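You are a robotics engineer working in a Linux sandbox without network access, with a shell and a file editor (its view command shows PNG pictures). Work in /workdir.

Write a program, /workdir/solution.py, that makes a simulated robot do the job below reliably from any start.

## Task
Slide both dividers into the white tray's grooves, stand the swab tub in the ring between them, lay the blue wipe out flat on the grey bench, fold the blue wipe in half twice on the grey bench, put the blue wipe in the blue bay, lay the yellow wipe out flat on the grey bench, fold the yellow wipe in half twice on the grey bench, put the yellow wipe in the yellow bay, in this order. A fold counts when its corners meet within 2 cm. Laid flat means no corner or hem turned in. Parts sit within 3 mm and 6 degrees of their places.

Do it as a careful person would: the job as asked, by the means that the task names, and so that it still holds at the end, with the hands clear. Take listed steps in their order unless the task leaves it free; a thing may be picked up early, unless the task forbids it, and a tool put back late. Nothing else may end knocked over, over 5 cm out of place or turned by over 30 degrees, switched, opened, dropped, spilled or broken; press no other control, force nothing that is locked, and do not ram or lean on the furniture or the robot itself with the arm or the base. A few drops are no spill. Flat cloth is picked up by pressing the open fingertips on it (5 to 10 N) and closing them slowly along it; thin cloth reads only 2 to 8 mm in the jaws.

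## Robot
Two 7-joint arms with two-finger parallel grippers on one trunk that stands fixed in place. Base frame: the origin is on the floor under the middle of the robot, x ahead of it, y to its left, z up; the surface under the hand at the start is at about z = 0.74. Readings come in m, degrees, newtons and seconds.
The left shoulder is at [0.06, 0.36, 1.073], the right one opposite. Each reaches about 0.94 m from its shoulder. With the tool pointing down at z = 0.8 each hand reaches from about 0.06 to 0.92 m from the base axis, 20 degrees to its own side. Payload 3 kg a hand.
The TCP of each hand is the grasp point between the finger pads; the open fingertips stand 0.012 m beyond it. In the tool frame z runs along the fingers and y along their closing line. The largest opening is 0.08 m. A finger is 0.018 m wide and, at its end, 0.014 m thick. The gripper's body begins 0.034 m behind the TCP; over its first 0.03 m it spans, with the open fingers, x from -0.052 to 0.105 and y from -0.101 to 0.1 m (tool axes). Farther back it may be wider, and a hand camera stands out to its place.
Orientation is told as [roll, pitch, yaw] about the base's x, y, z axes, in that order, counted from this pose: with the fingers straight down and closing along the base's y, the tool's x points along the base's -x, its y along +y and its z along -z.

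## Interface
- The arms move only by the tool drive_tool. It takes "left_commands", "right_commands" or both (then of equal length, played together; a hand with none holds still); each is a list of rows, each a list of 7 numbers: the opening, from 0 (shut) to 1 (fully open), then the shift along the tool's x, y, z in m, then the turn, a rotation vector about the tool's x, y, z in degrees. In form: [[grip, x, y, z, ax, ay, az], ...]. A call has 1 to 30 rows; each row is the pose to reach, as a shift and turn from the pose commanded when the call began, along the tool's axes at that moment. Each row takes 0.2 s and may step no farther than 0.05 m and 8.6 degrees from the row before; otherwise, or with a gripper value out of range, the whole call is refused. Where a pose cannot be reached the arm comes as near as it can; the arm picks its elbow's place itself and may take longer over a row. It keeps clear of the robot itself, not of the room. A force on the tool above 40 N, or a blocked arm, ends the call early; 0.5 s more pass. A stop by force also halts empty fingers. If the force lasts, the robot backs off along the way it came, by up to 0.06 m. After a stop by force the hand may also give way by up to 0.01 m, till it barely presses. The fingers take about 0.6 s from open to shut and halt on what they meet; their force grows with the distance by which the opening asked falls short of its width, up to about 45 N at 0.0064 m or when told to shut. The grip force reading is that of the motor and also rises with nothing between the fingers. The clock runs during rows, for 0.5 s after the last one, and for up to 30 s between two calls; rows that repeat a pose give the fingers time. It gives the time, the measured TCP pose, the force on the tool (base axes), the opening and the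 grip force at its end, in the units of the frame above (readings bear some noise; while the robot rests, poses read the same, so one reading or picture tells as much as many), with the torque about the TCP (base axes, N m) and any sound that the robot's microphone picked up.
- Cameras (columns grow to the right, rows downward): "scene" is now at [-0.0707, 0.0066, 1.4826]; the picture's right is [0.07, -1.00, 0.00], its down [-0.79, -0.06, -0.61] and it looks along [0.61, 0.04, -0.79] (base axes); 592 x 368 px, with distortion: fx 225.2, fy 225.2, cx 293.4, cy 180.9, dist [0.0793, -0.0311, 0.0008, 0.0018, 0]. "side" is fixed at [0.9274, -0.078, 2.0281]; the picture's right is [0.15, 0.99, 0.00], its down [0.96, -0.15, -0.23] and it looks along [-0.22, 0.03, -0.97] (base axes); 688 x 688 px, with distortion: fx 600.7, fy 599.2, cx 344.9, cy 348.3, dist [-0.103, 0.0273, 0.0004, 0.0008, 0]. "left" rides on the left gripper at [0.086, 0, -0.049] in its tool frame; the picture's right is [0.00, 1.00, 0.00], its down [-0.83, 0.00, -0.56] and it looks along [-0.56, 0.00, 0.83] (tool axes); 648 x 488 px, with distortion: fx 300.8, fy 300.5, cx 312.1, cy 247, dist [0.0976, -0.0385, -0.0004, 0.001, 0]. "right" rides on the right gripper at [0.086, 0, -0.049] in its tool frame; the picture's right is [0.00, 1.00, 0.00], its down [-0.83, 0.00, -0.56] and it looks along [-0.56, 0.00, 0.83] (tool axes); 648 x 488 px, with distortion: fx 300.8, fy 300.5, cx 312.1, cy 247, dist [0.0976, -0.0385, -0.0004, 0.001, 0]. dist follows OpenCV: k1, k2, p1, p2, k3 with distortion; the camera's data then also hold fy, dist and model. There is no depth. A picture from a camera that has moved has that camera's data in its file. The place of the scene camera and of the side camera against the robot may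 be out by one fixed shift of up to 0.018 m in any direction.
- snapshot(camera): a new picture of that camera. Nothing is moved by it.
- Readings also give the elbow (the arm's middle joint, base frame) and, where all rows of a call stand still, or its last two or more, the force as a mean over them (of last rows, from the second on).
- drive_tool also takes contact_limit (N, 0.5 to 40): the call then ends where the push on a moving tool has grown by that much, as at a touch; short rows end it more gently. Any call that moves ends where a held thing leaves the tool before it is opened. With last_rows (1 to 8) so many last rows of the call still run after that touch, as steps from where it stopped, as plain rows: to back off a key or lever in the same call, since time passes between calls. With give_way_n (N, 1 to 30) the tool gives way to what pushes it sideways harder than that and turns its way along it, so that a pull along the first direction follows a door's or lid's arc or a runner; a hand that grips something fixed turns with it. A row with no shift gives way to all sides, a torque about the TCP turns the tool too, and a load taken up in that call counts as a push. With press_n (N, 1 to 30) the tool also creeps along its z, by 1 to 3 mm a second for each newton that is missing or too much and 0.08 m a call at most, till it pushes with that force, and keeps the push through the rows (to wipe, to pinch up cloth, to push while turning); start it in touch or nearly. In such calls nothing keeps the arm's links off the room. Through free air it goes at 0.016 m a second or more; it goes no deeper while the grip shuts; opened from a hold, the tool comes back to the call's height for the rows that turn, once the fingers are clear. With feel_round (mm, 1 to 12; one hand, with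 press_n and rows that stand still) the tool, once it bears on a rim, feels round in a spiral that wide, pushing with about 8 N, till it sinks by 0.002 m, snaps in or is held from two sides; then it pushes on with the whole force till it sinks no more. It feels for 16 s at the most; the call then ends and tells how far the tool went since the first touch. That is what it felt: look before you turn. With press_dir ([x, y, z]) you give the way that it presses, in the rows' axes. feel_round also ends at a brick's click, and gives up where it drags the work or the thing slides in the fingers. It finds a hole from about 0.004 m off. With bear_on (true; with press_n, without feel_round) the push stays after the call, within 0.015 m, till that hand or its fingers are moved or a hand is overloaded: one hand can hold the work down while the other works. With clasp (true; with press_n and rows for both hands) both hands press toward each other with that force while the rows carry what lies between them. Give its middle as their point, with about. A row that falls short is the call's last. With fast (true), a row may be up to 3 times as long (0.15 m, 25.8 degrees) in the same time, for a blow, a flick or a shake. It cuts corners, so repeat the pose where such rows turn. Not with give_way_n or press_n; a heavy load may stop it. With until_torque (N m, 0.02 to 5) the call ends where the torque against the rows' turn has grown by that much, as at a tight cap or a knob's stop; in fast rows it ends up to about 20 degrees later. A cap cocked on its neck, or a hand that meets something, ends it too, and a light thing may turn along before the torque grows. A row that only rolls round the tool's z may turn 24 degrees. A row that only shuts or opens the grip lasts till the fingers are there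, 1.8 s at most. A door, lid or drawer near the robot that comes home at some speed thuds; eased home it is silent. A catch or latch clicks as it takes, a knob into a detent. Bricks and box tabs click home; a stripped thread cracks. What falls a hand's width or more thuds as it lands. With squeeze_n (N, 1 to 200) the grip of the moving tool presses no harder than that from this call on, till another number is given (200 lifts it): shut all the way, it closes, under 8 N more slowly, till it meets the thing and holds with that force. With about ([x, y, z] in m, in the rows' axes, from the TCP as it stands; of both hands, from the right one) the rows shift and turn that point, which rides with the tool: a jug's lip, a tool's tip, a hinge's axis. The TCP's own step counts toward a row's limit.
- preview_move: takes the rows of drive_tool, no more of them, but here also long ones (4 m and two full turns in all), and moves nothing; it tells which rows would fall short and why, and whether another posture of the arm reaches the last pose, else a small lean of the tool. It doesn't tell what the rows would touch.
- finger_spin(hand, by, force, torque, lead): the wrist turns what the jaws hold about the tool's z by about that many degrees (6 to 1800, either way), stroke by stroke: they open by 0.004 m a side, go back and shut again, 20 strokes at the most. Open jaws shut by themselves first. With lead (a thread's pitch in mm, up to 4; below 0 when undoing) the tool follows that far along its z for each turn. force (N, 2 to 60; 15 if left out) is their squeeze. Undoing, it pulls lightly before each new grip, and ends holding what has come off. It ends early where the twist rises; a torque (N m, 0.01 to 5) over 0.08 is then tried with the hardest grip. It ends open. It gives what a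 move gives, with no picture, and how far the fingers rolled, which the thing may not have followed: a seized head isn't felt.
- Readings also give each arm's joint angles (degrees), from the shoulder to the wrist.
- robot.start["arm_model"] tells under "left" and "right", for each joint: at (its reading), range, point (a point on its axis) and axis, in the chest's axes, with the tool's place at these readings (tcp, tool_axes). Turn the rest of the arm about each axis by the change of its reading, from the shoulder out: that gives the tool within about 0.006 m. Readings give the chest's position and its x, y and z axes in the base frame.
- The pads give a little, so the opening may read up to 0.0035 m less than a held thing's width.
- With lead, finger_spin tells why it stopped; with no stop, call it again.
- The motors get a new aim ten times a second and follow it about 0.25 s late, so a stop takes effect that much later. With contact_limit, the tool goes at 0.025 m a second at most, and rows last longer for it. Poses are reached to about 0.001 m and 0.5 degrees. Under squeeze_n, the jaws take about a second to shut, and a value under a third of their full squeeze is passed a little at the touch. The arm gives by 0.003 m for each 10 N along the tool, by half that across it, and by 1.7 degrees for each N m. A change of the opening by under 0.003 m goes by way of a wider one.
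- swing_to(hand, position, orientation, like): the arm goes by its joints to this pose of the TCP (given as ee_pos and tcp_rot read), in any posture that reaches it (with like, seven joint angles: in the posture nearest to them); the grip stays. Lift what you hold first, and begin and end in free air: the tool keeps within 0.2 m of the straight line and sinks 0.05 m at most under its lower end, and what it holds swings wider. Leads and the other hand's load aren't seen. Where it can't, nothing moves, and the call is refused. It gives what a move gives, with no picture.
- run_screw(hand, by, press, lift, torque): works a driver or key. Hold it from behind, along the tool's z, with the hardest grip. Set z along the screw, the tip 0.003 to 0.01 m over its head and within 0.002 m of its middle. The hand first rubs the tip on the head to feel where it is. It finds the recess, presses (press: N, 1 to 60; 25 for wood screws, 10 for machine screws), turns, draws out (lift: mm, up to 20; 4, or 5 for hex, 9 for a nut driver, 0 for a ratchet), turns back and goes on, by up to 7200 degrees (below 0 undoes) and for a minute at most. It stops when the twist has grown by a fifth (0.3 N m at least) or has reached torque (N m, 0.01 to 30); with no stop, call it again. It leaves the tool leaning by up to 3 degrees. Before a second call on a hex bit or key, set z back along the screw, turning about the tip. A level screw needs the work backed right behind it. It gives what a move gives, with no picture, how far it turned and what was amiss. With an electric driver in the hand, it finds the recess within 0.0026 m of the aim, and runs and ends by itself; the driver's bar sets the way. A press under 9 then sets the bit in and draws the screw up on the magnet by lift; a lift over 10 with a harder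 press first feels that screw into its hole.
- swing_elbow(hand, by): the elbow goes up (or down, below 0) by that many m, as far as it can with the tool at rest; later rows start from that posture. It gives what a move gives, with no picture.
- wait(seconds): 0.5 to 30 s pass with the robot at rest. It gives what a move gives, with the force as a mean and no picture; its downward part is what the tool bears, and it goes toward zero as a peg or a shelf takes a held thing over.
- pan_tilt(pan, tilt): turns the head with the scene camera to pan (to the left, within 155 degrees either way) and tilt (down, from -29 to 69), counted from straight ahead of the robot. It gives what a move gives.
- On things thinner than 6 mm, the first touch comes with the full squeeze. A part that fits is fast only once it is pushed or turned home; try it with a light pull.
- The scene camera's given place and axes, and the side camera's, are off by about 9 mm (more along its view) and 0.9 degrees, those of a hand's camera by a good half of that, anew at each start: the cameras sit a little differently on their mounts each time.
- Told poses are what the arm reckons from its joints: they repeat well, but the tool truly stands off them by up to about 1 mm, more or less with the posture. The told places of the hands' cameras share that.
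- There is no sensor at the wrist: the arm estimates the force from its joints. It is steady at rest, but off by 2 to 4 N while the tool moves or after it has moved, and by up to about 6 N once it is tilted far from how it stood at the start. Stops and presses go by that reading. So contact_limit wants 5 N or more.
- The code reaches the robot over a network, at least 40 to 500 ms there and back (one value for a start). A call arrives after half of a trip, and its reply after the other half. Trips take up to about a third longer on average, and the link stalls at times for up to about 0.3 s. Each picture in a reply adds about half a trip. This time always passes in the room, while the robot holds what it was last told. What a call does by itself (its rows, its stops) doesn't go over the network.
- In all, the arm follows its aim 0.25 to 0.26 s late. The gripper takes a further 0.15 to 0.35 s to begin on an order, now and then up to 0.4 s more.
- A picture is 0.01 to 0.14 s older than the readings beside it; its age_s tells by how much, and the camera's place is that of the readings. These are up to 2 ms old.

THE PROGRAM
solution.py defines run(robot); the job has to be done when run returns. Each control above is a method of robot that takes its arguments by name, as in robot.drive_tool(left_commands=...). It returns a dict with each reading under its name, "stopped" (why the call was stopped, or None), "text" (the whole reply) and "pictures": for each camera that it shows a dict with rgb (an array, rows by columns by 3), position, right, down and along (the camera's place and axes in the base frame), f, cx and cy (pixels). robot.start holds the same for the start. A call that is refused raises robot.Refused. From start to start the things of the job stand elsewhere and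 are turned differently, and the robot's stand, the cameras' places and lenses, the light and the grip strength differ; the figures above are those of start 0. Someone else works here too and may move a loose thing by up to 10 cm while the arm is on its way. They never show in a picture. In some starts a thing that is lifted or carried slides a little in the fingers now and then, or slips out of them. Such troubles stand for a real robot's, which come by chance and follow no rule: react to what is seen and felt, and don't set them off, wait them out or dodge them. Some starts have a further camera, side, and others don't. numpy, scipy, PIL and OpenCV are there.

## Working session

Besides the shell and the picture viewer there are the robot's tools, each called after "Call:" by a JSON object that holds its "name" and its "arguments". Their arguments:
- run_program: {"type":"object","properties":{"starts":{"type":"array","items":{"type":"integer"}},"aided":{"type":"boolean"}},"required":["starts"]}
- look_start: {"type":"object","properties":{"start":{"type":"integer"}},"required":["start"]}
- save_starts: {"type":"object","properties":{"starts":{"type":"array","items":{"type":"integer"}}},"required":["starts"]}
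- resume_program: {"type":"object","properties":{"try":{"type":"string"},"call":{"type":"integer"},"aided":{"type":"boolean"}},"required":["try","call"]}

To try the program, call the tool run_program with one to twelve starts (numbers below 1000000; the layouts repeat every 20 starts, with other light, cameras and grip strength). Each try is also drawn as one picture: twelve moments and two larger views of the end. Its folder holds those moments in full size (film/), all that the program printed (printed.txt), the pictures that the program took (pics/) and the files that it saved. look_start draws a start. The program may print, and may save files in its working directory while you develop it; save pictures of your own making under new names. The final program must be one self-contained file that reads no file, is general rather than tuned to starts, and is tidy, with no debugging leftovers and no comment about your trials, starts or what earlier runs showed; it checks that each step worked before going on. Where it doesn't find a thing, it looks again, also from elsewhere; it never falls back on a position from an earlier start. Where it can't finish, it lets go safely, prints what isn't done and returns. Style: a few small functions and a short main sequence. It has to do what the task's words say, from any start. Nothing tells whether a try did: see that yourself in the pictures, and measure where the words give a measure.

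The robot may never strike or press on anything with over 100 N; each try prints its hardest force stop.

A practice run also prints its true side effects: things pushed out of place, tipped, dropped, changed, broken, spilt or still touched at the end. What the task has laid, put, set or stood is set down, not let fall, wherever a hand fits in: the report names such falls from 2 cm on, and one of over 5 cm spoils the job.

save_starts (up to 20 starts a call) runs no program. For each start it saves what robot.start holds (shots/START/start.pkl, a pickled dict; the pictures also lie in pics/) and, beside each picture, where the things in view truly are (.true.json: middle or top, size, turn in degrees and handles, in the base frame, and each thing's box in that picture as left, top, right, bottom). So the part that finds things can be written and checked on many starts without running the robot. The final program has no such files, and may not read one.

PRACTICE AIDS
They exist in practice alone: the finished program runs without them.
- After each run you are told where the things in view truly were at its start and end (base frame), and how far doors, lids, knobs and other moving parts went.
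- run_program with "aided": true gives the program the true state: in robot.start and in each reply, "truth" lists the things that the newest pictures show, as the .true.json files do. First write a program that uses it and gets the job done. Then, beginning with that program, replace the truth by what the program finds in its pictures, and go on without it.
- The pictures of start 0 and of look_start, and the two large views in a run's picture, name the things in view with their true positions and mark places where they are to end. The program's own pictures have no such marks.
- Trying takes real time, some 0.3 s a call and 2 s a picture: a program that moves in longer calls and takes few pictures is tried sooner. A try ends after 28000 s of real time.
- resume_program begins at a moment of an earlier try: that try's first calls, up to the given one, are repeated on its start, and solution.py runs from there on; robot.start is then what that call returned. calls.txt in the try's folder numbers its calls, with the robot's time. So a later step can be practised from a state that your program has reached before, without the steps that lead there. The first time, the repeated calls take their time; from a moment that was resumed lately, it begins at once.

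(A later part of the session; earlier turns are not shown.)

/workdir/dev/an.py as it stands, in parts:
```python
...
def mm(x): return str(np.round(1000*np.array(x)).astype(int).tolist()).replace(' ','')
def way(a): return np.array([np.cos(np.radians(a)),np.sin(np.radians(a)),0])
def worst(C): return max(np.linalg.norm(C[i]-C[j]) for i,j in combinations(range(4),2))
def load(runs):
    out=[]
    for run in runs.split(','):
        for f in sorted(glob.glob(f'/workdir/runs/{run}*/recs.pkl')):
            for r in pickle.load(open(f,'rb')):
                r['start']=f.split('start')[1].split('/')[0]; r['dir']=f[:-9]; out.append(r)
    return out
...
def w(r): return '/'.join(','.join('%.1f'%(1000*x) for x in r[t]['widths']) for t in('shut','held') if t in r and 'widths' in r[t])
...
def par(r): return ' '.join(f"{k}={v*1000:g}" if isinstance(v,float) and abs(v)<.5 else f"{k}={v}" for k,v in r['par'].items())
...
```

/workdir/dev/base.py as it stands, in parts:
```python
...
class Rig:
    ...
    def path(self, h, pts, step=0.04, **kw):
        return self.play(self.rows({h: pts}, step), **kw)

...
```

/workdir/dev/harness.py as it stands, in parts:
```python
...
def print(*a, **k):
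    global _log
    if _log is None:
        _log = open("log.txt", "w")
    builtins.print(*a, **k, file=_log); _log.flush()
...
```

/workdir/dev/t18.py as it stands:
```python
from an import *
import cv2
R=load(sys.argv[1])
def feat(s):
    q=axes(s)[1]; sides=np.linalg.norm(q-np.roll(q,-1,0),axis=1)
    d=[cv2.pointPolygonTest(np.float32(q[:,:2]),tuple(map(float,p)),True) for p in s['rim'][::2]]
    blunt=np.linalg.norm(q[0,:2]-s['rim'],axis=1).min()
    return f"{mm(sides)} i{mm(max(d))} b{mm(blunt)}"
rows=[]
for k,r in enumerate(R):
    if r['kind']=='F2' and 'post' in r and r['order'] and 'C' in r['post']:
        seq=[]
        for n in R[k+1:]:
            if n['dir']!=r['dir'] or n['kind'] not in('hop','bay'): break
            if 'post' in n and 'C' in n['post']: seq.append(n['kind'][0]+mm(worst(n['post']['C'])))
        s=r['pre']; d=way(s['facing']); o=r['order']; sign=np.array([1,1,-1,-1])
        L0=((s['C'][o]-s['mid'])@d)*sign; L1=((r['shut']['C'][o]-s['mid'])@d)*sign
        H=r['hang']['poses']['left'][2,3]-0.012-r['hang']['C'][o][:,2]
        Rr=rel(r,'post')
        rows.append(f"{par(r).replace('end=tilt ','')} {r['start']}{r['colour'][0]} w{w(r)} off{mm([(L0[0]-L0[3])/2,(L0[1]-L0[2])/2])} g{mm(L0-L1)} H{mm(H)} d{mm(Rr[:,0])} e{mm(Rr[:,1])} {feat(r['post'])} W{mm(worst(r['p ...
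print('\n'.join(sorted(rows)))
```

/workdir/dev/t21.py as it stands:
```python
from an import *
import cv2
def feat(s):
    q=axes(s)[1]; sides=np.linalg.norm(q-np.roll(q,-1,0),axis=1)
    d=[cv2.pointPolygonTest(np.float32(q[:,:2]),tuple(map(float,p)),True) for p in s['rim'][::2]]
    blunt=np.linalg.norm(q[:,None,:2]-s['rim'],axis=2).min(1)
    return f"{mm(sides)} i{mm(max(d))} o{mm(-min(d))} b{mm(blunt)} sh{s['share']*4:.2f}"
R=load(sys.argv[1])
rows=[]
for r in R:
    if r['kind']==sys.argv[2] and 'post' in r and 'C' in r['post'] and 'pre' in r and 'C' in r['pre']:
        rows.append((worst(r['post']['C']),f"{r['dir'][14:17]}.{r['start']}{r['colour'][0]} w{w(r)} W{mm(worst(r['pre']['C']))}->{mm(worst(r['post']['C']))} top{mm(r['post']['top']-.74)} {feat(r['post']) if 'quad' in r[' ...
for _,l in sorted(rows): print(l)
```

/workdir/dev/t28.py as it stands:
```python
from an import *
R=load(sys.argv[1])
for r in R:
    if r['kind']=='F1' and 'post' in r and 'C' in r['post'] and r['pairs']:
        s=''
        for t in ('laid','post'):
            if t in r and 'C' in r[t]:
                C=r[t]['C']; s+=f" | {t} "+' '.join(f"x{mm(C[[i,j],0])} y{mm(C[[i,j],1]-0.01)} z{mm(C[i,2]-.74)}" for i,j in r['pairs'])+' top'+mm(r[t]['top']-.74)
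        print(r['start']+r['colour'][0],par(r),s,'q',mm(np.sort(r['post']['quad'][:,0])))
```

Call:
{"name": "run_program", "arguments": {"starts": [180,181,182,183,184,185,186,187,188,189,190,191], "aided": true}}

```text
start 180: the program ran to its end; ended at 473 s after 272 calls; force stops 0; side effects: none; picture: runs/072_start180/film.png
truly, at the start (base frame, m): red divider middle [0.792, -0.352, 0.774], turned -83.0 degrees; red divider middle [0.836, -0.346, 0.774], turned -83.0 degrees; swab tub middle [0.794, -0.056, 0.785], turned -125.0 degrees; blue wipe middle [0.674, 0.419, 0.758], its own corners [[0.61, 0.477, 0.741], [0.615, 0.39, 0.741], [0.664, 0.314, 0.741], [0.759, 0.481, 0.745]], 32% lying open; grey bench top [0.62, 0.052, 0.74], turned -90.0 degrees; blue bay top [0.64, -0.187, 0.744], turned 180.0 degrees; yellow wipe middle [0.702, 0.123, 0.755], its own corners [[0.743, 0.062, 0.741], [0.78, 0.173, 0.764], [0.65, 0.233, 0.741], [0.632, 0.016, 0.745]], 43% lying open; yellow bay top [0.64, -0.409, 0.744], turned 180.0 degrees; white tray middle [0.64, -0.298, 0.762], turned 180.0 degrees; black slotted rest middle [0.814, -0.349, 0.75], turned -83.0 degrees
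truly, at the end (base frame, m): red divider middle [0.64, -0.331, 0.772], turned -180.0 degrees; red divider middle [0.64, -0.273, 0.772], turned -180.0 degrees; swab tub middle [0.64, -0.303, 0.789], turned 122.0 degrees; blue wipe middle [0.416, 0.023, 0.745], its own corners [[0.402, 0.149, 0.747], [0.387, 0.08, 0.742], [0.322, -0.099, 0.744], [0.411, -0.09, 0.741]], 57% lying open; grey bench top [0.62, 0.052, 0.74], turned -90.0 degrees; blue bay top [0.64, -0.191, 0.744], turned -180.0 degrees; yellow wipe middle [0.702, 0.123, 0.755], its own corners [[0.743, 0.062, 0.741], [0.78, 0.173, 0.764], [0.65, 0.233, 0.741], [0.632, 0.016, 0.745]], 43% lying open; yellow bay top [0.64, -0.413, 0.744], turned -180.0 degrees; white tray middle [0.64, -0.302, 0.762], turned -180.0 degrees; black slotted rest middle [0.814, -0.349, 0.75], turned -83.0 degrees
                                                                                           ^^^^^^^^^^^^^^^^^^^^^^^^^^^
<run_path>.Failed: out of time

real 1955 elbows [0.3969, -0.3698]

start 181: the program ran to its end; ended at 436 s after 218 calls; force stops 3, the hardest at 40 N; side effects: none; picture: runs/072_start181/film.png
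truly, at the start (base frame, m): red divider middle [0.843, -0.231, 0.774], turned -113.0 degrees; red divider middle [0.883, -0.248, 0.774], turned -113.0 degrees; swab tub middle [0.779, -0.055, 0.785], turned -73.0 degrees; blue wipe middle [0.677, 0.401, 0.758], its own corners [[0.597, 0.415, 0.741], [0.633, 0.354, 0.741], [0.696, 0.306, 0.741], [0.733, 0.494, 0.746]], 33% lying open; grey bench top [0.62, 0.052, 0.74], turned -90.0 degrees; blue bay top [0.64, -0.187, 0.744], turned 180.0 degrees; yellow wipe middle [0.753, 0.086, 0.755], its own corners [[0.783, 0.037, 0.743], [0.818, 0.166, 0.741], [0.717, 0.175, 0.741], [0.715, -0.03, 0.746]], 39% lying open; yellow bay top [0.64, -0.409, 0.744], turned 180.0 degrees; white tray middle [0.64, -0.298, 0.762], turned 180.0 degrees; black slotted rest middle [0.863, -0.239, 0.75], turned -113.0 degrees
truly, at the end (base frame, m): red divider middle [0.641, -0.328, 0.772], turned 180.0 degrees; red divider middle [0.641, -0.269, 0.772], turned 180.0 degrees; swab tub middle [0.64, -0.298, 0.789], turned 173.0 degrees; blue wipe middle [0.385, -0.035, 0.747], its own corners [[0.478, -0.074, 0.745], [0.4, 0.067, 0.744], [0.435, 0.081, 0.741], [0.404, -0.051, 0.743]], 46% lying open; grey bench top [0.62, 0.052, 0.74], turned -90.0 degrees; blue bay top [0.64, -0.187, 0.744], turned 180.0 degrees; yellow wipe middle [0.753, 0.086, 0.755], its own corners [[0.783, 0.037, 0.743], [0.818, 0.166, 0.741], [0.717, 0.175, 0.741], [0.715, -0.03, 0.746]], 39% lying open; yellow bay top [0.64, -0.409, 0.744], turned 180.0 degrees; white tray middle [0.64, -0.298, 0.762], turned 180.0 degrees; black slotted rest middle [0.863, -0.239, 0.75], turned -113.0 degrees
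                                                                                           ^^^^^^^^^^^^^^^^^^^^^^^^^^^
<run_path>.Failed: out of time

real 1929 elbows [0.4192, -0.3681]

start 182: the program ran to its end; ended at 577 s after 305 calls; force stops 3, the hardest at 40 N; side effects: none; picture: runs/072_start182/film.png
truly, at the start (base frame, m): red divider middle [0.787, -0.265, 0.774], turned -75.0 degrees; red divider middle [0.83, -0.254, 0.774], turned -75.0 degrees; swab tub middle [0.857, -0.039, 0.785], turned -138.0 degrees; blue wipe middle [0.616, 0.391, 0.757], its own corners [[0.575, 0.424, 0.741], [0.547, 0.365, 0.759], [0.615, 0.264, 0.741], [0.724, 0.431, 0.746]], 37% lying open; grey bench top [0.62, 0.052, 0.74], turned -90.0 degrees; blue bay top [0.64, -0.187, 0.744], turned 180.0 degrees; yellow wipe middle [0.771, 0.077, 0.754], its own corners [[0.806, 0.043, 0.742], [0.837, 0.151, 0.751], [0.709, 0.172, 0.741], [0.714, -0.045, 0.744]], 46% lying open; yellow bay top [0.64, -0.409, 0.744], turned 180.0 degrees; white tray middle [0.64, -0.298, 0.762], turned 180.0 degrees; black slotted rest middle [0.809, -0.259, 0.75], turned -75.0 degrees
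truly, at the end (base frame, m): red divider middle [0.641, -0.327, 0.772], turned -180.0 degrees; red divider middle [0.641, -0.27, 0.772], turned 180.0 degrees; swab tub middle [0.64, -0.298, 0.789], turned 110.0 degrees; blue wipe middle [0.454, -0.016, 0.746], its own corners [[0.394, 0.042, 0.747], [0.383, 0.039, 0.741], [0.398, 0.036, 0.75], [0.399, 0.036, 0.749]], 27% lying open; grey bench top [0.62, 0.052, 0.74], turned -90.0 degrees; blue bay top [0.641, -0.187, 0.744], turned 180.0 degrees; yellow wipe middle [0.771, 0.077, 0.754], its own corners [[0.806, 0.043, 0.742], [0.837, 0.151, 0.751], [0.709, 0.172, 0.741], [0.714, -0.045, 0.744]], 46% lying open; yellow bay top [0.64, -0.409, 0.744], turned 180.0 degrees; white tray middle [0.64, -0.298, 0.762], turned 180.0 degrees; black slotted rest middle [0.809, -0.259, 0.75], turned -75.0 degrees
                                                                                           ^^^^^^^^^^^^^^^^^^^^^^^^^^^
<run_path>.Failed: out of time

real 2218 elbows [0.3891, -0.3721]

start 183: the program ran to its end; ended at 444 s after 252 calls; force stops 4, the hardest at 40 N; side effects: none; picture: runs/072_start183/film.png
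truly, at the start (base frame, m): red divider middle [0.795, -0.312, 0.774], turned -96.0 degrees; red divider middle [0.838, -0.316, 0.774], turned -96.0 degrees; swab tub middle [0.788, -0.166, 0.785], turned 70.0 degrees; blue wipe middle [0.693, 0.393, 0.76], its own corners [[0.632, 0.452, 0.741], [0.615, 0.366, 0.741], [0.679, 0.309, 0.741], [0.775, 0.453, 0.745]], 32% lying open; grey bench top [0.62, 0.052, 0.74], turned -90.0 degrees; blue bay top [0.64, -0.187, 0.744], turned 180.0 degrees; yellow wipe middle [0.723, 0.1, 0.756], its own corners [[0.755, 0.063, 0.741], [0.803, 0.145, 0.779], [0.685, 0.211, 0.741], [0.63, 0.009, 0.743]], 42% lying open; yellow bay top [0.64, -0.409, 0.744], turned 180.0 degrees; white tray middle [0.64, -0.298, 0.762], turned 180.0 degrees; black slotted rest middle [0.816, -0.314, 0.75], turned -96.0 degrees
truly, at the end (base frame, m): red divider middle [0.642, -0.327, 0.772], turned -180.0 degrees; red divider middle [0.642, -0.269, 0.772], turned 180.0 degrees; swab tub middle [0.641, -0.297, 0.789], turned -35.0 degrees; blue wipe middle [0.399, 0.011, 0.743], its own corners [[0.271, 0.057, 0.743], [0.516, 0.076, 0.743], [0.519, 0.078, 0.741], [0.273, 0.061, 0.743]], 51% lying open; grey bench top [0.62, 0.052, 0.74], turned -90.0 degrees; blue bay top [0.641, -0.187, 0.744], turned -180.0 degrees; yellow wipe middle [0.723, 0.1, 0.756], its own corners [[0.755, 0.063, 0.741], [0.803, 0.145, 0.779], [0.685, 0.211, 0.741], [0.63, 0.009, 0.743]], 42% lying open; yellow bay top [0.641, -0.409, 0.744], turned -180.0 degrees; white tray middle [0.641, -0.298, 0.762], turned -180.0 degrees; black slotted rest middle [0.816, -0.314, 0.75], turned -96.0 degrees
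                                                                                           ^^^^^^^^^^^^^^^^^^^^^^^^^^^
<run_path>.Failed: out of time

real 1947 elbows [0.3869, -0.3731]

start 184: the program ran to its end; ended at 689 s after 323 calls; force stops 0; side effects: none; picture: runs/072_start184/film.png
truly, at the start (base frame, m): red divider middle [0.839, -0.273, 0.774], turned -86.0 degrees; red divider middle [0.883, -0.27, 0.774], turned -86.0 degrees; swab tub middle [0.773, -0.015, 0.785], turned -66.0 degrees; blue wipe middle [0.641, 0.398, 0.76], its own corners [[0.567, 0.417, 0.742], [0.586, 0.33, 0.741], [0.659, 0.294, 0.741], [0.713, 0.483, 0.745]], 36% lying open; grey bench top [0.62, 0.052, 0.74], turned -90.0 degrees; blue bay top [0.64, -0.187, 0.744], turned 180.0 degrees; yellow wipe middle [0.701, 0.117, 0.753], its own corners [[0.721, 0.088, 0.747], [0.755, 0.193, 0.742], [0.653, 0.213, 0.741], [0.648, -0.001, 0.743]], 42% lying open; yellow bay top [0.64, -0.409, 0.744], turned 180.0 degrees; white tray middle [0.64, -0.298, 0.762], turned 180.0 degrees; black slotted rest middle [0.861, -0.272, 0.75], turned -86.0 degrees
truly, at the end (base frame, m): red divider middle [0.642, -0.329, 0.772], turned -179.0 degrees; red divider middle [0.641, -0.271, 0.772], turned -179.0 degrees; swab tub middle [0.641, -0.3, 0.789], turned -180.0 degrees; blue wipe middle [0.45, -0.012, 0.745], its own corners [[0.396, 0.052, 0.744], [0.382, 0.036, 0.742], [0.394, 0.044, 0.751], [0.397, 0.034, 0.741]], 27% lying open; grey bench top [0.62, 0.052, 0.74], turned -90.0 degrees; blue bay top [0.639, -0.189, 0.744], turned -179.0 degrees; yellow wipe middle [0.701, 0.117, 0.753], its own corners [[0.721, 0.088, 0.747], [0.755,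 0.193, 0.742], [0.653, 0.213, 0.741], [0.648, -0.001, 0.743]], 42% lying open; yellow bay top [0.642, -0.411, 0.744], turned -179.0 degrees; white tray middle [0.641, -0.3, 0.762], turned -179.0 degrees; black slotted rest middle [0.862, -0.272, 0.75], turned -86.0 degrees
                                                                                           ^^^^^^^^^^^^^^^^^^^^^^^^^^^
<run_path>.Failed: out of time

real 2384 elbows [0.3929, -0.383]

start 185: the program ran to its end; ended at 479 s after 276 calls; force stops 0; side effects: none; picture: runs/072_start185/film.png
truly, at the start (base frame, m): red divider middle [0.778, -0.306, 0.774], turned -83.0 degrees; red divider middle [0.821, -0.3, 0.774], turned -83.0 degrees; swab tub middle [0.869, -0.039, 0.785], turned -48.0 degrees; blue wipe middle [0.634, 0.424, 0.758], its own corners [[0.59, 0.472, 0.741], [0.557, 0.397, 0.741], [0.609, 0.329, 0.741], [0.739, 0.453, 0.745]], 35% lying open; grey bench top [0.62, 0.052, 0.74], turned -90.0 degrees; blue bay top [0.64, -0.187, 0.744], turned 180.0 degrees; yellow wipe middle [0.716, 0.098, 0.755], its own corners [[0.749, 0.073, 0.745], [0.762, 0.186, 0.769], [0.677, 0.193, 0.741], [0.667, -0.021, 0.743]], 40% lying open; yellow bay top [0.64, -0.409, 0.744], turned 180.0 degrees; white tray middle [0.64, -0.298, 0.762], turned 180.0 degrees; black slotted rest middle [0.799, -0.303, 0.75], turned -83.0 degrees
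truly, at the end (base frame, m): red divider middle [0.639, -0.327, 0.772], turned -180.0 degrees; red divider middle [0.639, -0.269, 0.772], turned 180.0 degrees; swab tub middle [0.64, -0.297, 0.789], turned -159.0 degrees; blue wipe middle [0.399, 0.006, 0.745], its own corners [[0.299, 0.127, 0.749], [0.284, -0.095, 0.746], [0.411, -0.094, 0.741], [0.477, 0.118, 0.741]], 76% lying open; grey bench top [0.62, 0.052, 0.74], turned -90.0 degrees; blue bay top [0.639, -0.187, 0.744], turned -180.0 degrees; yellow wipe middle [0.716, 0.098, 0.755], its own corners [[0.749, 0.073, 0.745], [0.762, 0.186, 0.769], [0.677, 0.193, 0.741], [0.667, -0.021, 0.743]], 40% lying open; yellow bay top [0.64, -0.409, 0.744], turned -180.0 degrees; white tray middle [0.64, -0.298, 0.762], turned -180.0 degrees; black slotted rest middle [0.799, -0.303, 0.75], turned -82.0 degrees
                                                                                           ^^^^^^^^^^^^^^^^^^^^^^^^^^^
<run_path>.Failed: out of time

real 1962 elbows [0.383, -0.3629]

start 186: the program ran to its end; ended at 542 s after 312 calls; force stops 4, the hardest at 40 N; side effects: none; picture: runs/072_start186/film.png
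truly, at the start (base frame, m): red divider middle [0.793, -0.316, 0.774], turned -111.0 degrees; red divider middle [0.834, -0.332, 0.774], turned -111.0 degrees; swab tub middle [0.868, -0.104, 0.785], turned -23.0 degrees; blue wipe middle [0.686, 0.41, 0.756], its own corners [[0.635, 0.464, 0.741], [0.609, 0.399, 0.741], [0.679, 0.289, 0.742], [0.781, 0.454, 0.745]], 35% lying open; grey bench top [0.62, 0.052, 0.74], turned -90.0 degrees; blue bay top [0.64, -0.187, 0.744], turned 180.0 degrees; yellow wipe middle [0.79, 0.094, 0.756], its own corners [[0.83, 0.068, 0.741], [0.836, 0.187, 0.741], [0.764, 0.176, 0.745], [0.741, -0.019, 0.745]], 37% lying open; yellow bay top [0.64, -0.409, 0.744], turned 180.0 degrees; white tray middle [0.64, -0.298, 0.762], turned 180.0 degrees; black slotted rest middle [0.813, -0.324, 0.75], turned -111.0 degrees
truly, at the end (base frame, m): red divider middle [0.642, -0.322, 0.772], turned 180.0 degrees; red divider middle [0.641, -0.264, 0.772], turned 180.0 degrees; swab tub middle [0.642, -0.293, 0.789], turned -131.0 degrees; blue wipe middle [0.671, -0.146, 0.754], its own corners [[0.726, -0.103, 0.756], [0.726, -0.107, 0.774], [0.726, -0.104, 0.745], [0.726, -0.103, 0.746]], 20% lying open; grey bench top [0.62, 0.052, 0.74], turned -90.0 degrees; blue bay top [0.641, -0.182, 0.744], turned 180.0 degrees; yellow wipe middle [0.79, 0.094, 0.756], its own corners [[0.83, 0.068, 0.741], [0.836, 0.187, 0.741], [0.764, 0.176, 0.745], [0.741, -0.019, 0.745]], 37% lying open; yellow bay top [0.641, -0.404, 0.744], turned 180.0 degrees; white tray middle [0.641, -0.293, 0.762], turned 180.0 degrees; black slotted rest middle [0.813, -0.324, 0.75], turned -111.0 degrees
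                                                                                           ^^^^^^^^^^^^^^^^^^^^^^^^^^^
<run_path>.Failed: out of time

real 2470 elbows [0.4001, -0.373]

start 187: the program ran to its end; ended at 527 s after 272 calls; force stops 0; side effects: none; picture: runs/072_start187/film.png
truly, at the start (base frame, m): red divider middle [0.805, -0.308, 0.774], turned -111.0 degrees; red divider middle [0.846, -0.324, 0.774], turned -111.0 degrees; swab tub middle [0.833, -0.005, 0.785], turned -55.0 degrees; blue wipe middle [0.664, 0.406, 0.757], its own corners [[0.613, 0.418, 0.741], [0.618, 0.336, 0.745], [0.721, 0.307, 0.744], [0.718, 0.497, 0.746]], 37% lying open; grey bench top [0.62, 0.052, 0.74], turned -90.0 degrees; blue bay top [0.64, -0.187, 0.744], turned 180.0 degrees; yellow wipe middle [0.735, 0.11, 0.755], its own corners [[0.754, 0.07, 0.741], [0.819, 0.146, 0.769], [0.664, 0.217, 0.741], [0.672, 0.008, 0.744]], 40% lying open; yellow bay top [0.64, -0.409, 0.744], turned 180.0 degrees; white tray middle [0.64, -0.298, 0.762], turned 180.0 degrees; black slotted rest middle [0.826, -0.316, 0.75], turned -111.0 degrees
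truly, at the end (base frame, m): red divider middle [0.639, -0.325, 0.772], turned -180.0 degrees; red divider middle [0.638, -0.268, 0.772], turned 180.0 degrees; swab tub middle [0.638, -0.296, 0.789], turned -170.0 degrees; blue wipe middle [0.667, -0.156, 0.751], its own corners [[0.723, -0.106, 0.745], [0.723, -0.106, 0.767], [0.723, -0.106, 0.764], [0.722, -0.107, 0.761]], 22% lying open; grey bench top [0.62, 0.052, 0.74], turned -90.0 degrees; blue bay top [0.638, -0.186, 0.744], turned -180.0 degrees; yellow wipe middle [0.735, 0.11, 0.755], its own corners [[0.754, 0.07, 0.741], [0.819, 0.146, 0.769], [0.664, 0.217, 0.741], [0.672, 0.008, 0.744]], 40% lying open; yellow bay top [0.638, -0.408, 0.744], turned -180.0 degrees; white tray middle [0.638, -0.297, 0.762], turned -180.0 degrees; black slotted rest middle [0.826, -0.316, 0.75], turned -111.0 degrees
                                                                                           ^^^^^^^^^^^^^^^^^^^^^^^^^^^
<run_path>.Failed: out of time

real 2410 elbows [0.412, -0.357]

start 188: the program ran to its end; ended at 454 s after 227 calls; force stops 0; side effects: none; picture: runs/072_start188/film.png
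truly, at the start (base frame, m): red divider middle [0.791, -0.253, 0.774], turned -87.0 degrees; red divider middle [0.835, -0.251, 0.774], turned -87.0 degrees; swab tub middle [0.765, 0.014, 0.785], turned -134.0 degrees; blue wipe middle [0.636, 0.381, 0.758], its own corners [[0.57, 0.433, 0.741], [0.545, 0.347, 0.741], [0.638, 0.279, 0.741], [0.719, 0.454, 0.745]], 35% lying open; grey bench top [0.62, 0.052, 0.74], turned -90.0 degrees; blue bay top [0.64, -0.187, 0.744], turned 180.0 degrees; yellow wipe middle [0.729, 0.118, 0.755], its own corners [[0.767, 0.065, 0.741], [0.823, 0.164, 0.753], [0.689, 0.229, 0.741], [0.659, 0.021, 0.742]], 41% lying open; yellow bay top [0.64, -0.409, 0.744], turned 180.0 degrees; white tray middle [0.64, -0.298, 0.762], turned 180.0 degrees; black slotted rest middle [0.813, -0.252, 0.75], turned -87.0 degrees
truly, at the end (base frame, m): red divider middle [0.64, -0.327, 0.772], turned 180.0 degrees; red divider middle [0.64, -0.269, 0.772], turned 180.0 degrees; swab tub middle [0.64, -0.297, 0.789], turned 108.0 degrees; blue wipe middle [0.394, -0.003, 0.743], its own corners [[0.271, 0.114, 0.741], [0.404, 0.062, 0.746], [0.476, -0.121, 0.75], [0.283, -0.12, 0.741]], 82% lying open; grey bench top [0.62, 0.052, 0.74], turned -90.0 degrees; blue bay top [0.64, -0.187, 0.744], turned 180.0 degrees; yellow wipe middle [0.729, 0.118, 0.755], its own corners [[0.767, 0.065, 0.741], [0.823, 0.164, 0.753], [0.689, 0.229, 0.741], [0.659, 0.021, 0.742]], 41% lying open; yellow bay top [0.64, -0.409, 0.744], turned 180.0 degrees; white tray middle [0.64, -0.298, 0.762], turned 180.0 degrees; black slotted rest middle [0.813, -0.252, 0.75], turned -87.0 degrees
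                                                                                           ^^^^^^^^^^^^^^^^^^^^^^^^^^^
<run_path>.Failed: out of time

real 1954 elbows [0.4081, -0.367]

start 189: the program ran to its end; ended at 497 s after 295 calls; force stops 4, the hardest at 40 N; side effects: none; picture: runs/072_start189/film.png
truly, at the start (base frame, m): red divider middle [0.812, -0.229, 0.774], turned -108.0 degrees; red divider middle [0.854, -0.242, 0.774], turned -108.0 degrees; swab tub middle [0.752, -0.049, 0.785], turned 128.0 degrees; blue wipe middle [0.724, 0.392, 0.759], its own corners [[0.656, 0.408, 0.741], [0.681, 0.325, 0.741], [0.761, 0.298, 0.741], [0.769, 0.486, 0.745]], 33% lying open; grey bench top [0.62, 0.052, 0.74], turned -90.0 degrees; blue bay top [0.64, -0.187, 0.744], turned 180.0 degrees; yellow wipe middle [0.74, 0.113, 0.754], its own corners [[0.76, 0.07, 0.744], [0.802, 0.183, 0.76], [0.705, 0.212, 0.741], [0.695, 0.004, 0.747]], 38% lying open; yellow bay top [0.64, -0.409, 0.744], turned 180.0 degrees; white tray middle [0.64, -0.298, 0.762], turned 180.0 degrees; black slotted rest middle [0.833, -0.235, 0.75], turned -108.0 degrees
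truly, at the end (base frame, m): red divider middle [0.641, -0.329, 0.772], turned 180.0 degrees; red divider middle [0.64, -0.271, 0.772], turned 180.0 degrees; swab tub middle [0.641, -0.3, 0.789], turned 14.0 degrees; blue wipe middle [0.366, 0.003, 0.746], its own corners [[0.303, 0.115, 0.741], [0.31, -0.094, 0.744], [0.344, -0.101, 0.741], [0.285, 0.077, 0.741]], 44% lying open; grey bench top [0.62, 0.052, 0.74], turned -90.0 degrees; blue bay top [0.64, -0.189, 0.744], turned -180.0 degrees; yellow wipe middle [0.74, 0.113, 0.754], its own corners [[0.76, 0.07, 0.744], [0.802, 0.183, 0.76], [0.705, 0.212, 0.741], [0.695, 0.004, 0.747]], 38% lying open; yellow bay top [0.64, -0.411, 0.744], turned -180.0 degrees; white tray middle [0.64, -0.3, 0.762], turned -180.0 degrees; black slotted rest middle [0.833, -0.235, 0.75], turned -108.0 degrees
                                                                                           ^^^^^^^^^^^^^^^^^^^^^^^^^^^
<run_path>.Failed: out of time

real 1964 elbows [0.3908, -0.363]

start 190: the program ran to its end; ended at 509 s after 298 calls; force stops 3, the hardest at 40 N; side effects: none; picture: runs/072_start190/film.png
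truly, at the start (base frame, m): red divider middle [0.776, -0.251, 0.774], turned -88.0 degrees; red divider middle [0.82, -0.25, 0.774], turned -88.0 degrees; swab tub middle [0.774, -0.023, 0.785], turned 123.0 degrees; blue wipe middle [0.681, 0.397, 0.758], its own corners [[0.608, 0.453, 0.741], [0.593, 0.371, 0.741], [0.675, 0.287, 0.741], [0.768, 0.452, 0.746]], 33% lying open; grey bench top [0.62, 0.052, 0.74], turned -90.0 degrees; blue bay top [0.64, -0.187, 0.744], turned 180.0 degrees; yellow wipe middle [0.824, 0.113, 0.756], its own corners [[0.857, 0.059, 0.743], [0.905, 0.146, 0.777], [0.749, 0.212, 0.741], [0.776, 0.01, 0.745]], 39% lying open; yellow bay top [0.64, -0.409, 0.744], turned 180.0 degrees; white tray middle [0.64, -0.298, 0.762], turned 180.0 degrees; black slotted rest middle [0.798, -0.25, 0.75], turned -88.0 degrees
truly, at the end (base frame, m): red divider middle [0.64, -0.328, 0.772], turned -180.0 degrees; red divider middle [0.639, -0.27, 0.772], turned -180.0 degrees; swab tub middle [0.639, -0.298, 0.789], turned 8.0 degrees; blue wipe middle [0.37, 0.006, 0.745], its own corners [[0.234, 0.099, 0.741], [0.479, 0.115, 0.741], [0.485, -0.105, 0.741], [0.382, -0.044, 0.742]], 74% lying open; grey bench top [0.62, 0.052, 0.74], turned -90.0 degrees; blue bay top [0.64, -0.188, 0.744], turned -180.0 degrees; yellow wipe middle [0.824, 0.113, 0.756], its own corners [[0.857, 0.059, 0.743], [0.905, 0.146, 0.777], [0.749, 0.212, 0.741], [0.776, 0.01, 0.745]], 39% lying open; yellow bay top [0.64, -0.41, 0.744], turned -180.0 degrees; white tray middle [0.64, -0.299, 0.762], turned -180.0 degrees; black slotted rest middle [0.798, -0.25, 0.75], turned -88.0 degrees
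                                                                                           ^^^^^^^^^^^^^^^^^^^^^^^^^^^
<run_path>.Failed: out of time

real 1966 elbows [0.3941, -0.369]

start 191: the program ran to its end; ended at 438 s after 262 calls; force stops 4, the hardest at 40 N; side effects: none; picture: runs/072_start191/film.png
truly, at the start (base frame, m): red divider middle [0.777, -0.239, 0.774], turned -99.0 degrees; red divider middle [0.82, -0.246, 0.774], turned -99.0 degrees; swab tub middle [0.68, -0.018, 0.785], turned -155.0 degrees; blue wipe middle [0.658, 0.434, 0.758], its own corners [[0.607, 0.449, 0.741], [0.624, 0.37, 0.752], [0.66, 0.337, 0.741], [0.749, 0.492, 0.748]], 31% lying open; grey bench top [0.62, 0.052, 0.74], turned -90.0 degrees; blue bay top [0.64, -0.187, 0.744], turned 180.0 degrees; yellow wipe middle [0.818, 0.145, 0.757], its own corners [[0.858, 0.11, 0.741], [0.862, 0.23, 0.762], [0.766, 0.224, 0.743], [0.803, 0.032, 0.747]], 34% lying open; yellow bay top [0.64, -0.409, 0.744], turned 180.0 degrees; white tray middle [0.64, -0.298, 0.762], turned 180.0 degrees; black slotted rest middle [0.799, -0.243, 0.75], turned -99.0 degrees
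truly, at the end (base frame, m): red divider middle [0.641, -0.327, 0.772], turned 180.0 degrees; red divider middle [0.642, -0.269, 0.772], turned 180.0 degrees; swab tub middle [0.641, -0.298, 0.789], turned 86.0 degrees; blue wipe middle [0.671, -0.164, 0.749], its own corners [[0.723, -0.108, 0.754], [0.727, -0.11, 0.745], [0.727, -0.11, 0.751], [0.723, -0.108, 0.756]], 24% lying open; grey bench top [0.62, 0.052, 0.74], turned -90.0 degrees; blue bay top [0.641, -0.187, 0.744], turned 180.0 degrees; yellow wipe middle [0.818, 0.145, 0.757], its own corners [[0.858, 0.11, 0.741], [0.862, 0.23, 0.762], [0.766, 0.224, 0.743], [0.803, 0.032, 0.747]], 34% lying open; yellow bay top [0.641, -0.409, 0.744], turned 180.0 degrees; white tray middle [0.641, -0.298, 0.762], turned 180.0 degrees; black slotted rest middle [0.799, -0.243, 0.75], turned -99.0 degrees
                                                                                           ^^^^^^^^^^^^^^^^^^^^^^^^^^^
<run_path>.Failed: out of time

real 2030 elbows [0.416, -0.356]
```

```bash
cd /workdir/dev; python3 t28.py 072 | cut -c1-260; cat > t29.py <<'E'
from an import *
R=load(sys.argv[1]); last=None
for r in R:
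    if r['dir']!=last: print('\n'+r['start'],end=': '); last=r['dir']
    k=r['kind']; s=f"{k}@{r['t']:.0f}"
    if k=='F1': s+=('sq' if r['par'].get('sq') else '')+('' if 'hang' in r else 'X')
    if k=='F2':
        s+=f"({1000*r['par']['op']:.0f},{1000*r['par'].get('ahead',0):g}) w{w(r)}"
        if 'pre' in r and r.get('order') and 'C' in r['pre']:
            p=r['pre']; L0=((p['C'][r['order']]-p['mid'])@way(p['facing']))*[1,1,-1,-1]; s+=' off'+mm([(L0[0]-L0[3])/2,(L0[1]-L0[2])/2])
    if k in('F2','hop','bay'):
        s+=''.join(f" {t}{mm(worst(r[t]['C']))}" for t in (('post',) if k=='F2' else ('pre','post','in','jog','jog2')) if t in r and 'C' in r[t])
    print(s,end=' | ')
E
python3 t29.py 072
```

```text
180b op=30 ahead=0  | post x[295,295] y[-124,-122] z3 x[295,295] y[122,125] z7 top9 q [292,294,415,416]
181b op=30 ahead=0 sq=1  | laid x[294,294] y[-121,-124] z5 x[295,295] y[126,124] z4 top7 | post x[294,294] y[-121,-124] z5 x[295,295] y[126,124] z4 top7 q [292,294,415,415]
182b op=30 ahead=0 sq=1  | laid x[295,294] y[-124,-122] z9 x[298,298] y[122,126] z3 top10 | post x[295,294] y[-124,-122] z9 x[298,298] y[122,126] z3 top10 q [290,297,413,417]
183b op=30 ahead=0 sq=1  | laid x[294,294] y[-123,-124] z3 x[296,296] y[124,123] z3 top9 | post x[294,294] y[-123,-124] z3 x[296,296] y[124,123] z3 top9 q [293,293,415,416]
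183b op=30 ahead=0 sq=1  | laid x[300,296] y[-126,-123] z4 x[297,296] y[120,124] z3 top14 | post x[300,296] y[-126,-123] z4 x[297,296] y[120,124] z3 top14 q [293,294,413,417]
184b op=30 ahead=0  | post x[296,301] y[-123,-129] z1 x[301,296] y[121,119] z11 top12 q [295,295,416,417]
185b op=30 ahead=0  | post x[304,303] y[-97,-105] z4 x[353,345] y[142,139] z5 top20 q [299,342,424,454]
185b op=30 ahead=0  | post x[304,301] y[-94,-99] z10 x[356,351] y[142,142] z6 top16 q [300,349,421,460]
186b op=30 ahead=0 sq=1  | laid x[320,315] y[-135,-133] z3 x[297,296] y[110,113] z4 top16 | post x[320,315] y[-135,-133] z3 x[297,296] y[110,113] z4 top16 q [295,312,418,429]
186b op=30 ahead=0 sq=1  | laid x[299,298] y[-122,-126] z3 x[297,293] y[122,119] z3 top19 | post x[299,298] y[-122,-126] z3 x[297,293] y[122,119] z3 top19 q [292,296,414,414]
187b op=30 ahead=0  | post x[296,296] y[-122,-125] z3 x[297,298] y[124,121] z2 top9 q [296,296,419,419]
188b op=30 ahead=0  | post x[295,294] y[-123,-122] z4 x[295,294] y[123,124] z3 top9 q [294,296,416,417]
189b op=30 ahead=0 sq=1  | laid x[342,344] y[-137,-141] z6 x[293,293] y[103,101] z3 top9 | post x[342,344] y[-137,-141] z6 x[293,293] y[103,101] z3 top9 q [292,341,411,461]
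189b op=30 ahead=0 sq=1  | laid x[301,297] y[-122,-125] z9 x[296,293] y[124,121] z2 top9 | post x[301,297] y[-122,-125] z9 x[296,293] y[124,121] z2 top9 q [292,297,414,419]
190b op=30 ahead=0 sq=1  | laid x[293,295] y[-124,-121] z3 x[299,300] y[122,125] z4 top9 | post x[293,295] y[-124,-121] z3 x[299,300] y[122,125] z4 top9 q [294,297,416,419]
190b op=30 ahead=0 sq=1  | laid x[324,342] y[-124,-133] z1 x[318,323] y[119,111] z3 top27 | post x[324,342] y[-124,-133] z1 x[318,323] y[119,111] z3 top27 q [316,324,435,438]
191b op=30 ahead=0 sq=1  | laid x[323,328] y[-131,-129] z2 x[310,315] y[116,117] z2 top13 | post x[323,328] y[-131,-129] z2 x[310,315] y[116,117] z2 top13 q [308,321,427,436]

180: two@155 | F1@252 | F2@300(63,0) w3.4,3.9 off[1,-1] | two@329 | two@368 | two@407 | 
181: F1@230sq | F2@295(63,0) w4.3,4.3 off[-1,1] post33 | two@371 | 
182: two@188 | F1@288sq | F2@354(63,0) w3.8,3.8 off[-1,-4] | F2@389(63,-2.5) w5.0,4.1 off[4,-3] post20 | hop@431 pre20 post16 | hop@473 pre16 post18 | hop@516 pre18 post18 | 
183: F1@196sq | F2@257(63,0) w3.8,3.8 off[-1,1] | two@291 | F1@367sq | 
184: two@186 | two@222 | two@318 | F1@414 | F2@467(63,0) w4.3,5.1 off[-2,3] post29 | hop@518 pre29 post23 | hop@563 pre23 post21 | hop@617 pre21 post21 | 
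185: F1@207 | two@260 | F1@335 | F2@385(63,0) w4.2,3.5 off[-3,1] | two@422 | 
186: F1@172sq | F2@248(63,0) w3.7,4.7 off[0,-2] | two@281 | F1@334sq | F2@394(63,0) w4.7,5.3 off[0,4] post14 | bay@446 pre14 post20 in32 jog30 jog229 | 
187: F1@233 | F2@282(63,0) w4.4,4.1 off[-1,1] post33 | hop@338 pre33 post22 | hop@386 pre22 post12 | bay@431 pre12 post14 in25 jog23 jog222 | 
188: F1@226 | F2@283(63,0) w4.5,4.0 off[0,-1] post39 | two@347 | 
189: F1@191sq | F2@253(63,0) w3.7,3.2 off[-1,3] | two@281 | F1@350sq | F2@405(63,0) w4.0,5.3 off[-2,1] | two@445 | 
190: F1@180sq | F2@239(63,0) w3.5,3.5 off[2,-1] | two@270 | F1@328sq | F2@389(63,0) w3.5,3.5 off[-2,7] | two@424 | 
191: F1@243sq | F2@299(63,0) w5.0,4.3 off[1,0] post10 | bay@348 pre10 post11 in13 jog12 jog212 | 
```

```bash
cd /workdir/dev; cat > t30.py <<'E'
from an import *
import os
runs=sorted({os.path.basename(os.path.dirname(f))[:3] for f in glob.glob('/workdir/runs/*/recs.pkl')})
for run in runs:
    R=load(run); g={}
    for r in R:
        if r['kind'][:2]=='F2' and 'pre' in r:
            g.setdefault(r['kind']+' '+par(r),[]).append(round(1000*worst(r['post']['C'])) if 'post' in r and 'C' in r['post'] else 999)
    if len(g)>8:
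        print(run,'many',len(g),list(g)[0],sorted(sum(g.values(),[])))
    else:
        for k,v in sorted(g.items()): print(run,k,sorted(v))
E
python3 t30.py | sed 's/, /,/g' | cut -c1-260
```

```text
033 many 9 F2 op=55 smooth=1 iron=5 lead=4 [19,19,27,33,33,38,51,87,153,160,999]
034 F2 op=66 force=10 end=16 [18,22]
034 F2 op=66 force=10 end=30 [17,18]
034 F2 op=66 force=6 end=16 [18,19,19]
034 F2 op=66 force=6 end=30 [22,25]
034 F2 op=74 force=10 end=30 [19]
034 F2 op=74 force=6 end=16 [18,19,39]
034 F2 op=74 force=6 end=30 [10,26]
035 F2 op=66 tilt=60 lead=0 drag=0 [32]
036 F2 op=66 tilt=60 lead=0 drag=0 [34]
037 F2 op=66 tilt=45 squeeze=16 [13,14,17,21,21,22,22,25,88,90]
037 F2 op=66 tilt=45 squeeze=200 [12,12,13]
037 F2 op=66 tilt=60 squeeze=16 [17,19,36]
037 F2 op=66 tilt=60 squeeze=200 [19,24,29]
038 F2 op=66 tilt=50 squeeze=200 [24]
039 F2 op=69 tilt=50 end=10 [46]
042 F2 op=64 turn=-90 end=tilt [17,21]
042 F2 op=64 turn=-90 end=up [20,26,33,51]
042 F2 op=64 turn=90 end=tilt [13,38]
042 F2 op=64 turn=90 end=up [17,20]
042 F2 op=68 turn=-90 end=tilt [23,34,35]
042 F2 op=68 turn=-90 end=up [9,27,27,27,42]
042 F2 op=68 turn=90 end=tilt [20,31]
042 F2 op=68 turn=90 end=up [9,18,21,33]
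045 F2 op=64 off=-2 [19,21]
045 F2 op=64 off=0 [7,13,19,21,24,24,25,999]
045 F2 op=67 off=-2 [10,11,18,21]
045 F2 op=67 off=0 [9,10,11,14,22,29,34,39,52]
047 F2 op=64 off=0 [8,10,11,17,20,20,21,26,28,29,35,45]
047 F2 op=67 off=0 [18,20,21,22,22,23,23,27,245]
047 F2 op=67 off=1.5 [20,21,22,23,26,34,44]
049 F2  [5,5,7,7,7,8,9,12,14,14,16,18,19,20,20,21,21,21,22,24,24,25,27,28,32,32]
050 F2 end=tilt [15,16,16,17,19,19,20,20,20,21,23,24,33]
052 F2 end=iron op=37 [20,63,72]
052 F2 end=iron op=43 [14,14,17,21,49,72,81]
052 F2 end=iron op=60 [13,19]
052 F2 end=tilt op=37 [13,999]
052 F2 end=tilt op=43 [65,88,91,999]
052 F2 end=tilt op=60 [8,16,21,34]
053 F2 end=iron rise=10 op=64 [10,11,14,21,23,28,29,30]
053 F2 end=iron rise=4 op=64 [6,17,17,18,19,20,20,25,25,27,27,35]
053 F2 end=iron rise=7 op=64 [12,29,30]
054 F2 end=tilt rise=5 op=71 [10,12,14,16,17,17,18,19,22,23,26,28]
054 F2 end=tilt rise=5 op=77 [21,24]
054 F2 end=tilt rise=8 op=71 [16]
054 F2 end=tilt rise=8 op=77 [13,17,18,18,19,22,29,31]
059 F2 end=tilt seed=0 [6,6,7,8,12,12,12,12,13,23,24,29,43]
059 F2 end=tilt seed=1 [8,9,19,19,20,20,21,22,23]
061 F2 op=63 force=6 rise=4 [6,7,7,8,9,11,12,12,12,14,14,17,18,18,18,21,21,21,21,21,22,22,23,25,28,33,35,36,38,39,41,41,999,999]
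065 F2 op=68 force=6 rise=7 span=30 [7,7,7,9,13,13,20,23,32]
065 F2 op=72 force=6 rise=7 span=27 [10,12,14,16,17,19]
065 F2 op=72 force=6 rise=8 span=36 [8,8,10,11,13,17,21,26,34]
067 F2 op=50 force=6 rise=4 span=28 [13]
068 F2 op=52 force=6 rise=4 span=28 [7,10,12,13,15,20,25,29,31,35,36,48]
068 F2 op=70 force=6 rise=7 span=28 [7,8,9,13,14,17,18,18,20,21,30,39]
072 F2 op=63 ahead=-2.5 [20]
072 F2 op=63 ahead=0 [10,14,29,33,33,39,999,999,999,999,999,999,999,999,999]
```

```bash
cd /workdir; grep -h -A2 "^missed" runs/072_*/events.txt | cut -c1-150; cd dev; python3 t18.py 072; python3 t21.py 072 hop | cut -c1-220; cat fl.py; python3 fl.py 072 | cut -c1-330
```

```text
missed [3.4,3.9]
  see#39 t326 share 0.43 true 0.44 [3,220,15,210,222,208] 0.768
    even? 1 0.434 [220,124,201,123] 5 7
--
missed [0.0,2.3]
two [0.0,2.3]
  see#28 t220 share 0.69 true 0.71 [211,136,245,235,301,275] 0.764
--
missed [3.8,3.8]
  see#43 t389 share 0.48 true 0.49 [15,232,4,245,246,231] 0.762
    even? 1 0.476 [244,122,226,121] 8 8
--
missed [3.8,3.8]
  see#37 t288 share 0.44 true 0.45 [215,5,220,5,219,216] 0.766
    even? 1 0.437 [219,123,205,123] 6 5
--
missed [2.1,0.0]
two [2.1,0.0]
  see#26 t222 share 0.55 true 0.55 [103,201,178,213,205,282] 0.775
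--
missed [4.2,3.5]
  see#51 t419 share 0.42 true 0.43 [205,11,212,6,213,205] 0.77
    even? 1 0.42 [211,123,198,122] 5 8
--
missed [3.7,4.7]
  see#37 t278 share 0.42 true 0.42 [6,205,5,209,210,204] 0.77
    even? 1 0.42 [207,120,204,123] 3 5
--
missed [3.7,3.2]
  see#38 t279 share 0.47 true 0.48 [242,7,246,3,248,241] 0.764
    even? 1 0.473 [247,124,216,124] 9 10
--
missed [4.0,5.3]
  see#55 t442 share 0.42 true 0.44 [209,11,213,3,215,208] 0.77
    even? 1 0.424 [212,123,200,122] 4 6
--
missed [3.5,3.5]
  see#37 t267 share 0.43 true 0.44 [4,218,9,213,220,210] 0.767
    even? 1 0.429 [218,123,200,122] 5 7
--
missed [3.5,3.5]
  see#54 t421 share 0.42 true 0.43 [10,202,23,188,205,186] 0.773
    even? 1 0.42 [202,124,218,118] 15 17
op=63 ahead=-2.5 182b w5.0,4.1 off[4,-3] g[18,19,28,27] H[99,101,103,85] d[10,15,15] e[-6,-11,-10] [130,121,123,130] i5 b5 W20 h16 h18 h18
op=63 ahead=0 181b w4.3,4.3 off[-1,1] g[23,17,25,25] H[96,121,99,97] d[2,23,0] e[-6,-23,-3] [132,121,123,146] i16 b22 W33 
op=63 ahead=0 184b w4.3,5.1 off[-2,3] g[20,19,24,27] H[98,116,99,95] d[3,21,1] e[-3,-20,1] [130,122,124,142] i15 b21 W29 h23 h21 h21
op=63 ahead=0 186b w4.7,5.3 off[0,4] g[27,28,22,25] H[93,102,101,96] d[-8,6,5] e[-4,-7,-1] [126,110,122,121] i2 b1 W14 b20
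op=63 ahead=0 187b w4.4,4.1 off[-1,1] g[22,19,24,24] H[97,114,98,97] d[7,26,1] e[-5,-20,-3] [130,124,123,143] i15 b19 W33 h22 h12 b14
op=63 ahead=0 188b w4.5,4.0 off[0,-1] g[24,24,13,22] H[98,101,125,95] d[2,7,31] e[1,-4,-23] [132,124,122,149] i19 b26 W39 
op=63 ahead=0 191b w5.0,4.3 off[1,0] g[24,24,23,24] H[100,102,103,98] d[2,2,5] e[4,-3,-4] [126,124,125,126] i2 b3 W10 b11
072.187b w5.4 W22->12 top17 [126,121,123,129] i3 o2 b[3,3,3,3] sh1.05
072.182b w5.2 W20->16 top18 [123,130,127,116] i5 o2 b[1,6,1,2] sh1.03
072.182b w5.8 W16->18 top18 [123,130,127,118] i5 o4 b[1,6,1,2] sh1.05
072.182b w5.9 W18->18 top18 [125,133,127,121] i7 o3 b[1,8,2,2] sh1.07
072.184b w7.8 W23->21 top16 [127,123,125,133] i10 o2 b[13,2,3,3] sh1.08
072.184b w6.1 W21->21 top16 [129,122,124,132] i9 o1 b[13,3,3,3] sh1.07
072.187b w5.8 W33->22 top16 [127,121,123,134] i7 o4 b[9,3,2,2] sh1.07
072.184b w6.6 W29->23 top16 [127,123,125,134] i11 o2 b[14,2,3,2] sh1.08
import sys,glob,re
for f in sorted(glob.glob(f'/workdir/runs/{sys.argv[1]}*/events.txt')):
    o=[]
    for l in open(f):
        w=l.split()
        if 'see#' in l:
            s=str(int(round(100*float(w[3]))))
            if len(w)>6:
                d=sorted(eval(w[6]))
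                if d[-1]<70: s+=f'({d[-1]})'
                elif d[1]<45 and 0.45<float(w[3])<0.58 and d[2]>200 and o and o[-1][0] in '91': s+=f'<{d[1]}>'
            o.append(s)
        elif w[0]=='even?': continue
        elif w[0]=='CYCLE': o.append('\n   ')
        else: o.append({'scrape':'c','slide':'l','fetch':'f','shake':'S','missed':'m','two':'T','stroke':'K','square':'S'}.get(w[0],'['+w[0]+']'))
    print(f.split('start')[1].split('/')[0],re.sub(r' ([clSfT]) ',r'\1',' '.join(o)))
180 
    31f41c45T72c91c93c99 51<5>l51 m 43 43 [BAD3] 43T43T43T52 c
181 
    33f56c85c99c100S101 51<5>l51 28(33) [BAD3] 28(33) T
182 
    37f51c58c74c75 mT69c78c82c96S98 51<5>l50 m 48 27(20) 26(16) 26(18) 27(18) [BAD3]
183 
    32f68c96c98S100 51<2>l51 m 44 44 [BAD3] 44T80c98S99 50<5> l
184 
    35f51c56 mT55T61c72c67T61c67c99 51<9>l50 28(29) 27(23) 27(21) 27(21) [BAD3]
185 
    36f41c63c78c99S101 50<9>l50 50 [BAD3] 50T88c99S100 49<11>l50 m 42 42 [BAD3] 42 T
186 
    35f38c82c98 50<6>l50 m 42 42 [BAD3] 42T77c98 50<5>l50 24(14) 24(14) 
   
187 
    36f41c58c69c80c98S100 51<4>l51 28(33) 27(22) 26(12) 26(12) 
   
188 
    35f64c98S100 51<3>l51 28(39) [BAD3] 28(39)T58c72 c
189 
    33f42c73c98S100 51<7>l51 m 47 47 [BAD3] 47T87c98S99 51<9>l51 m 42 42 [BAD3] 42 T
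190 
    33f42c65c95S98 50<4>l50 m 43 43 [BAD3] 43T78c98 48<20>l48 m 42 42 [BAD3] 42T54 c
191 
    30f45c59c75c79c95c99S100 49<5>l49 26(10) 26(10) 
   
```

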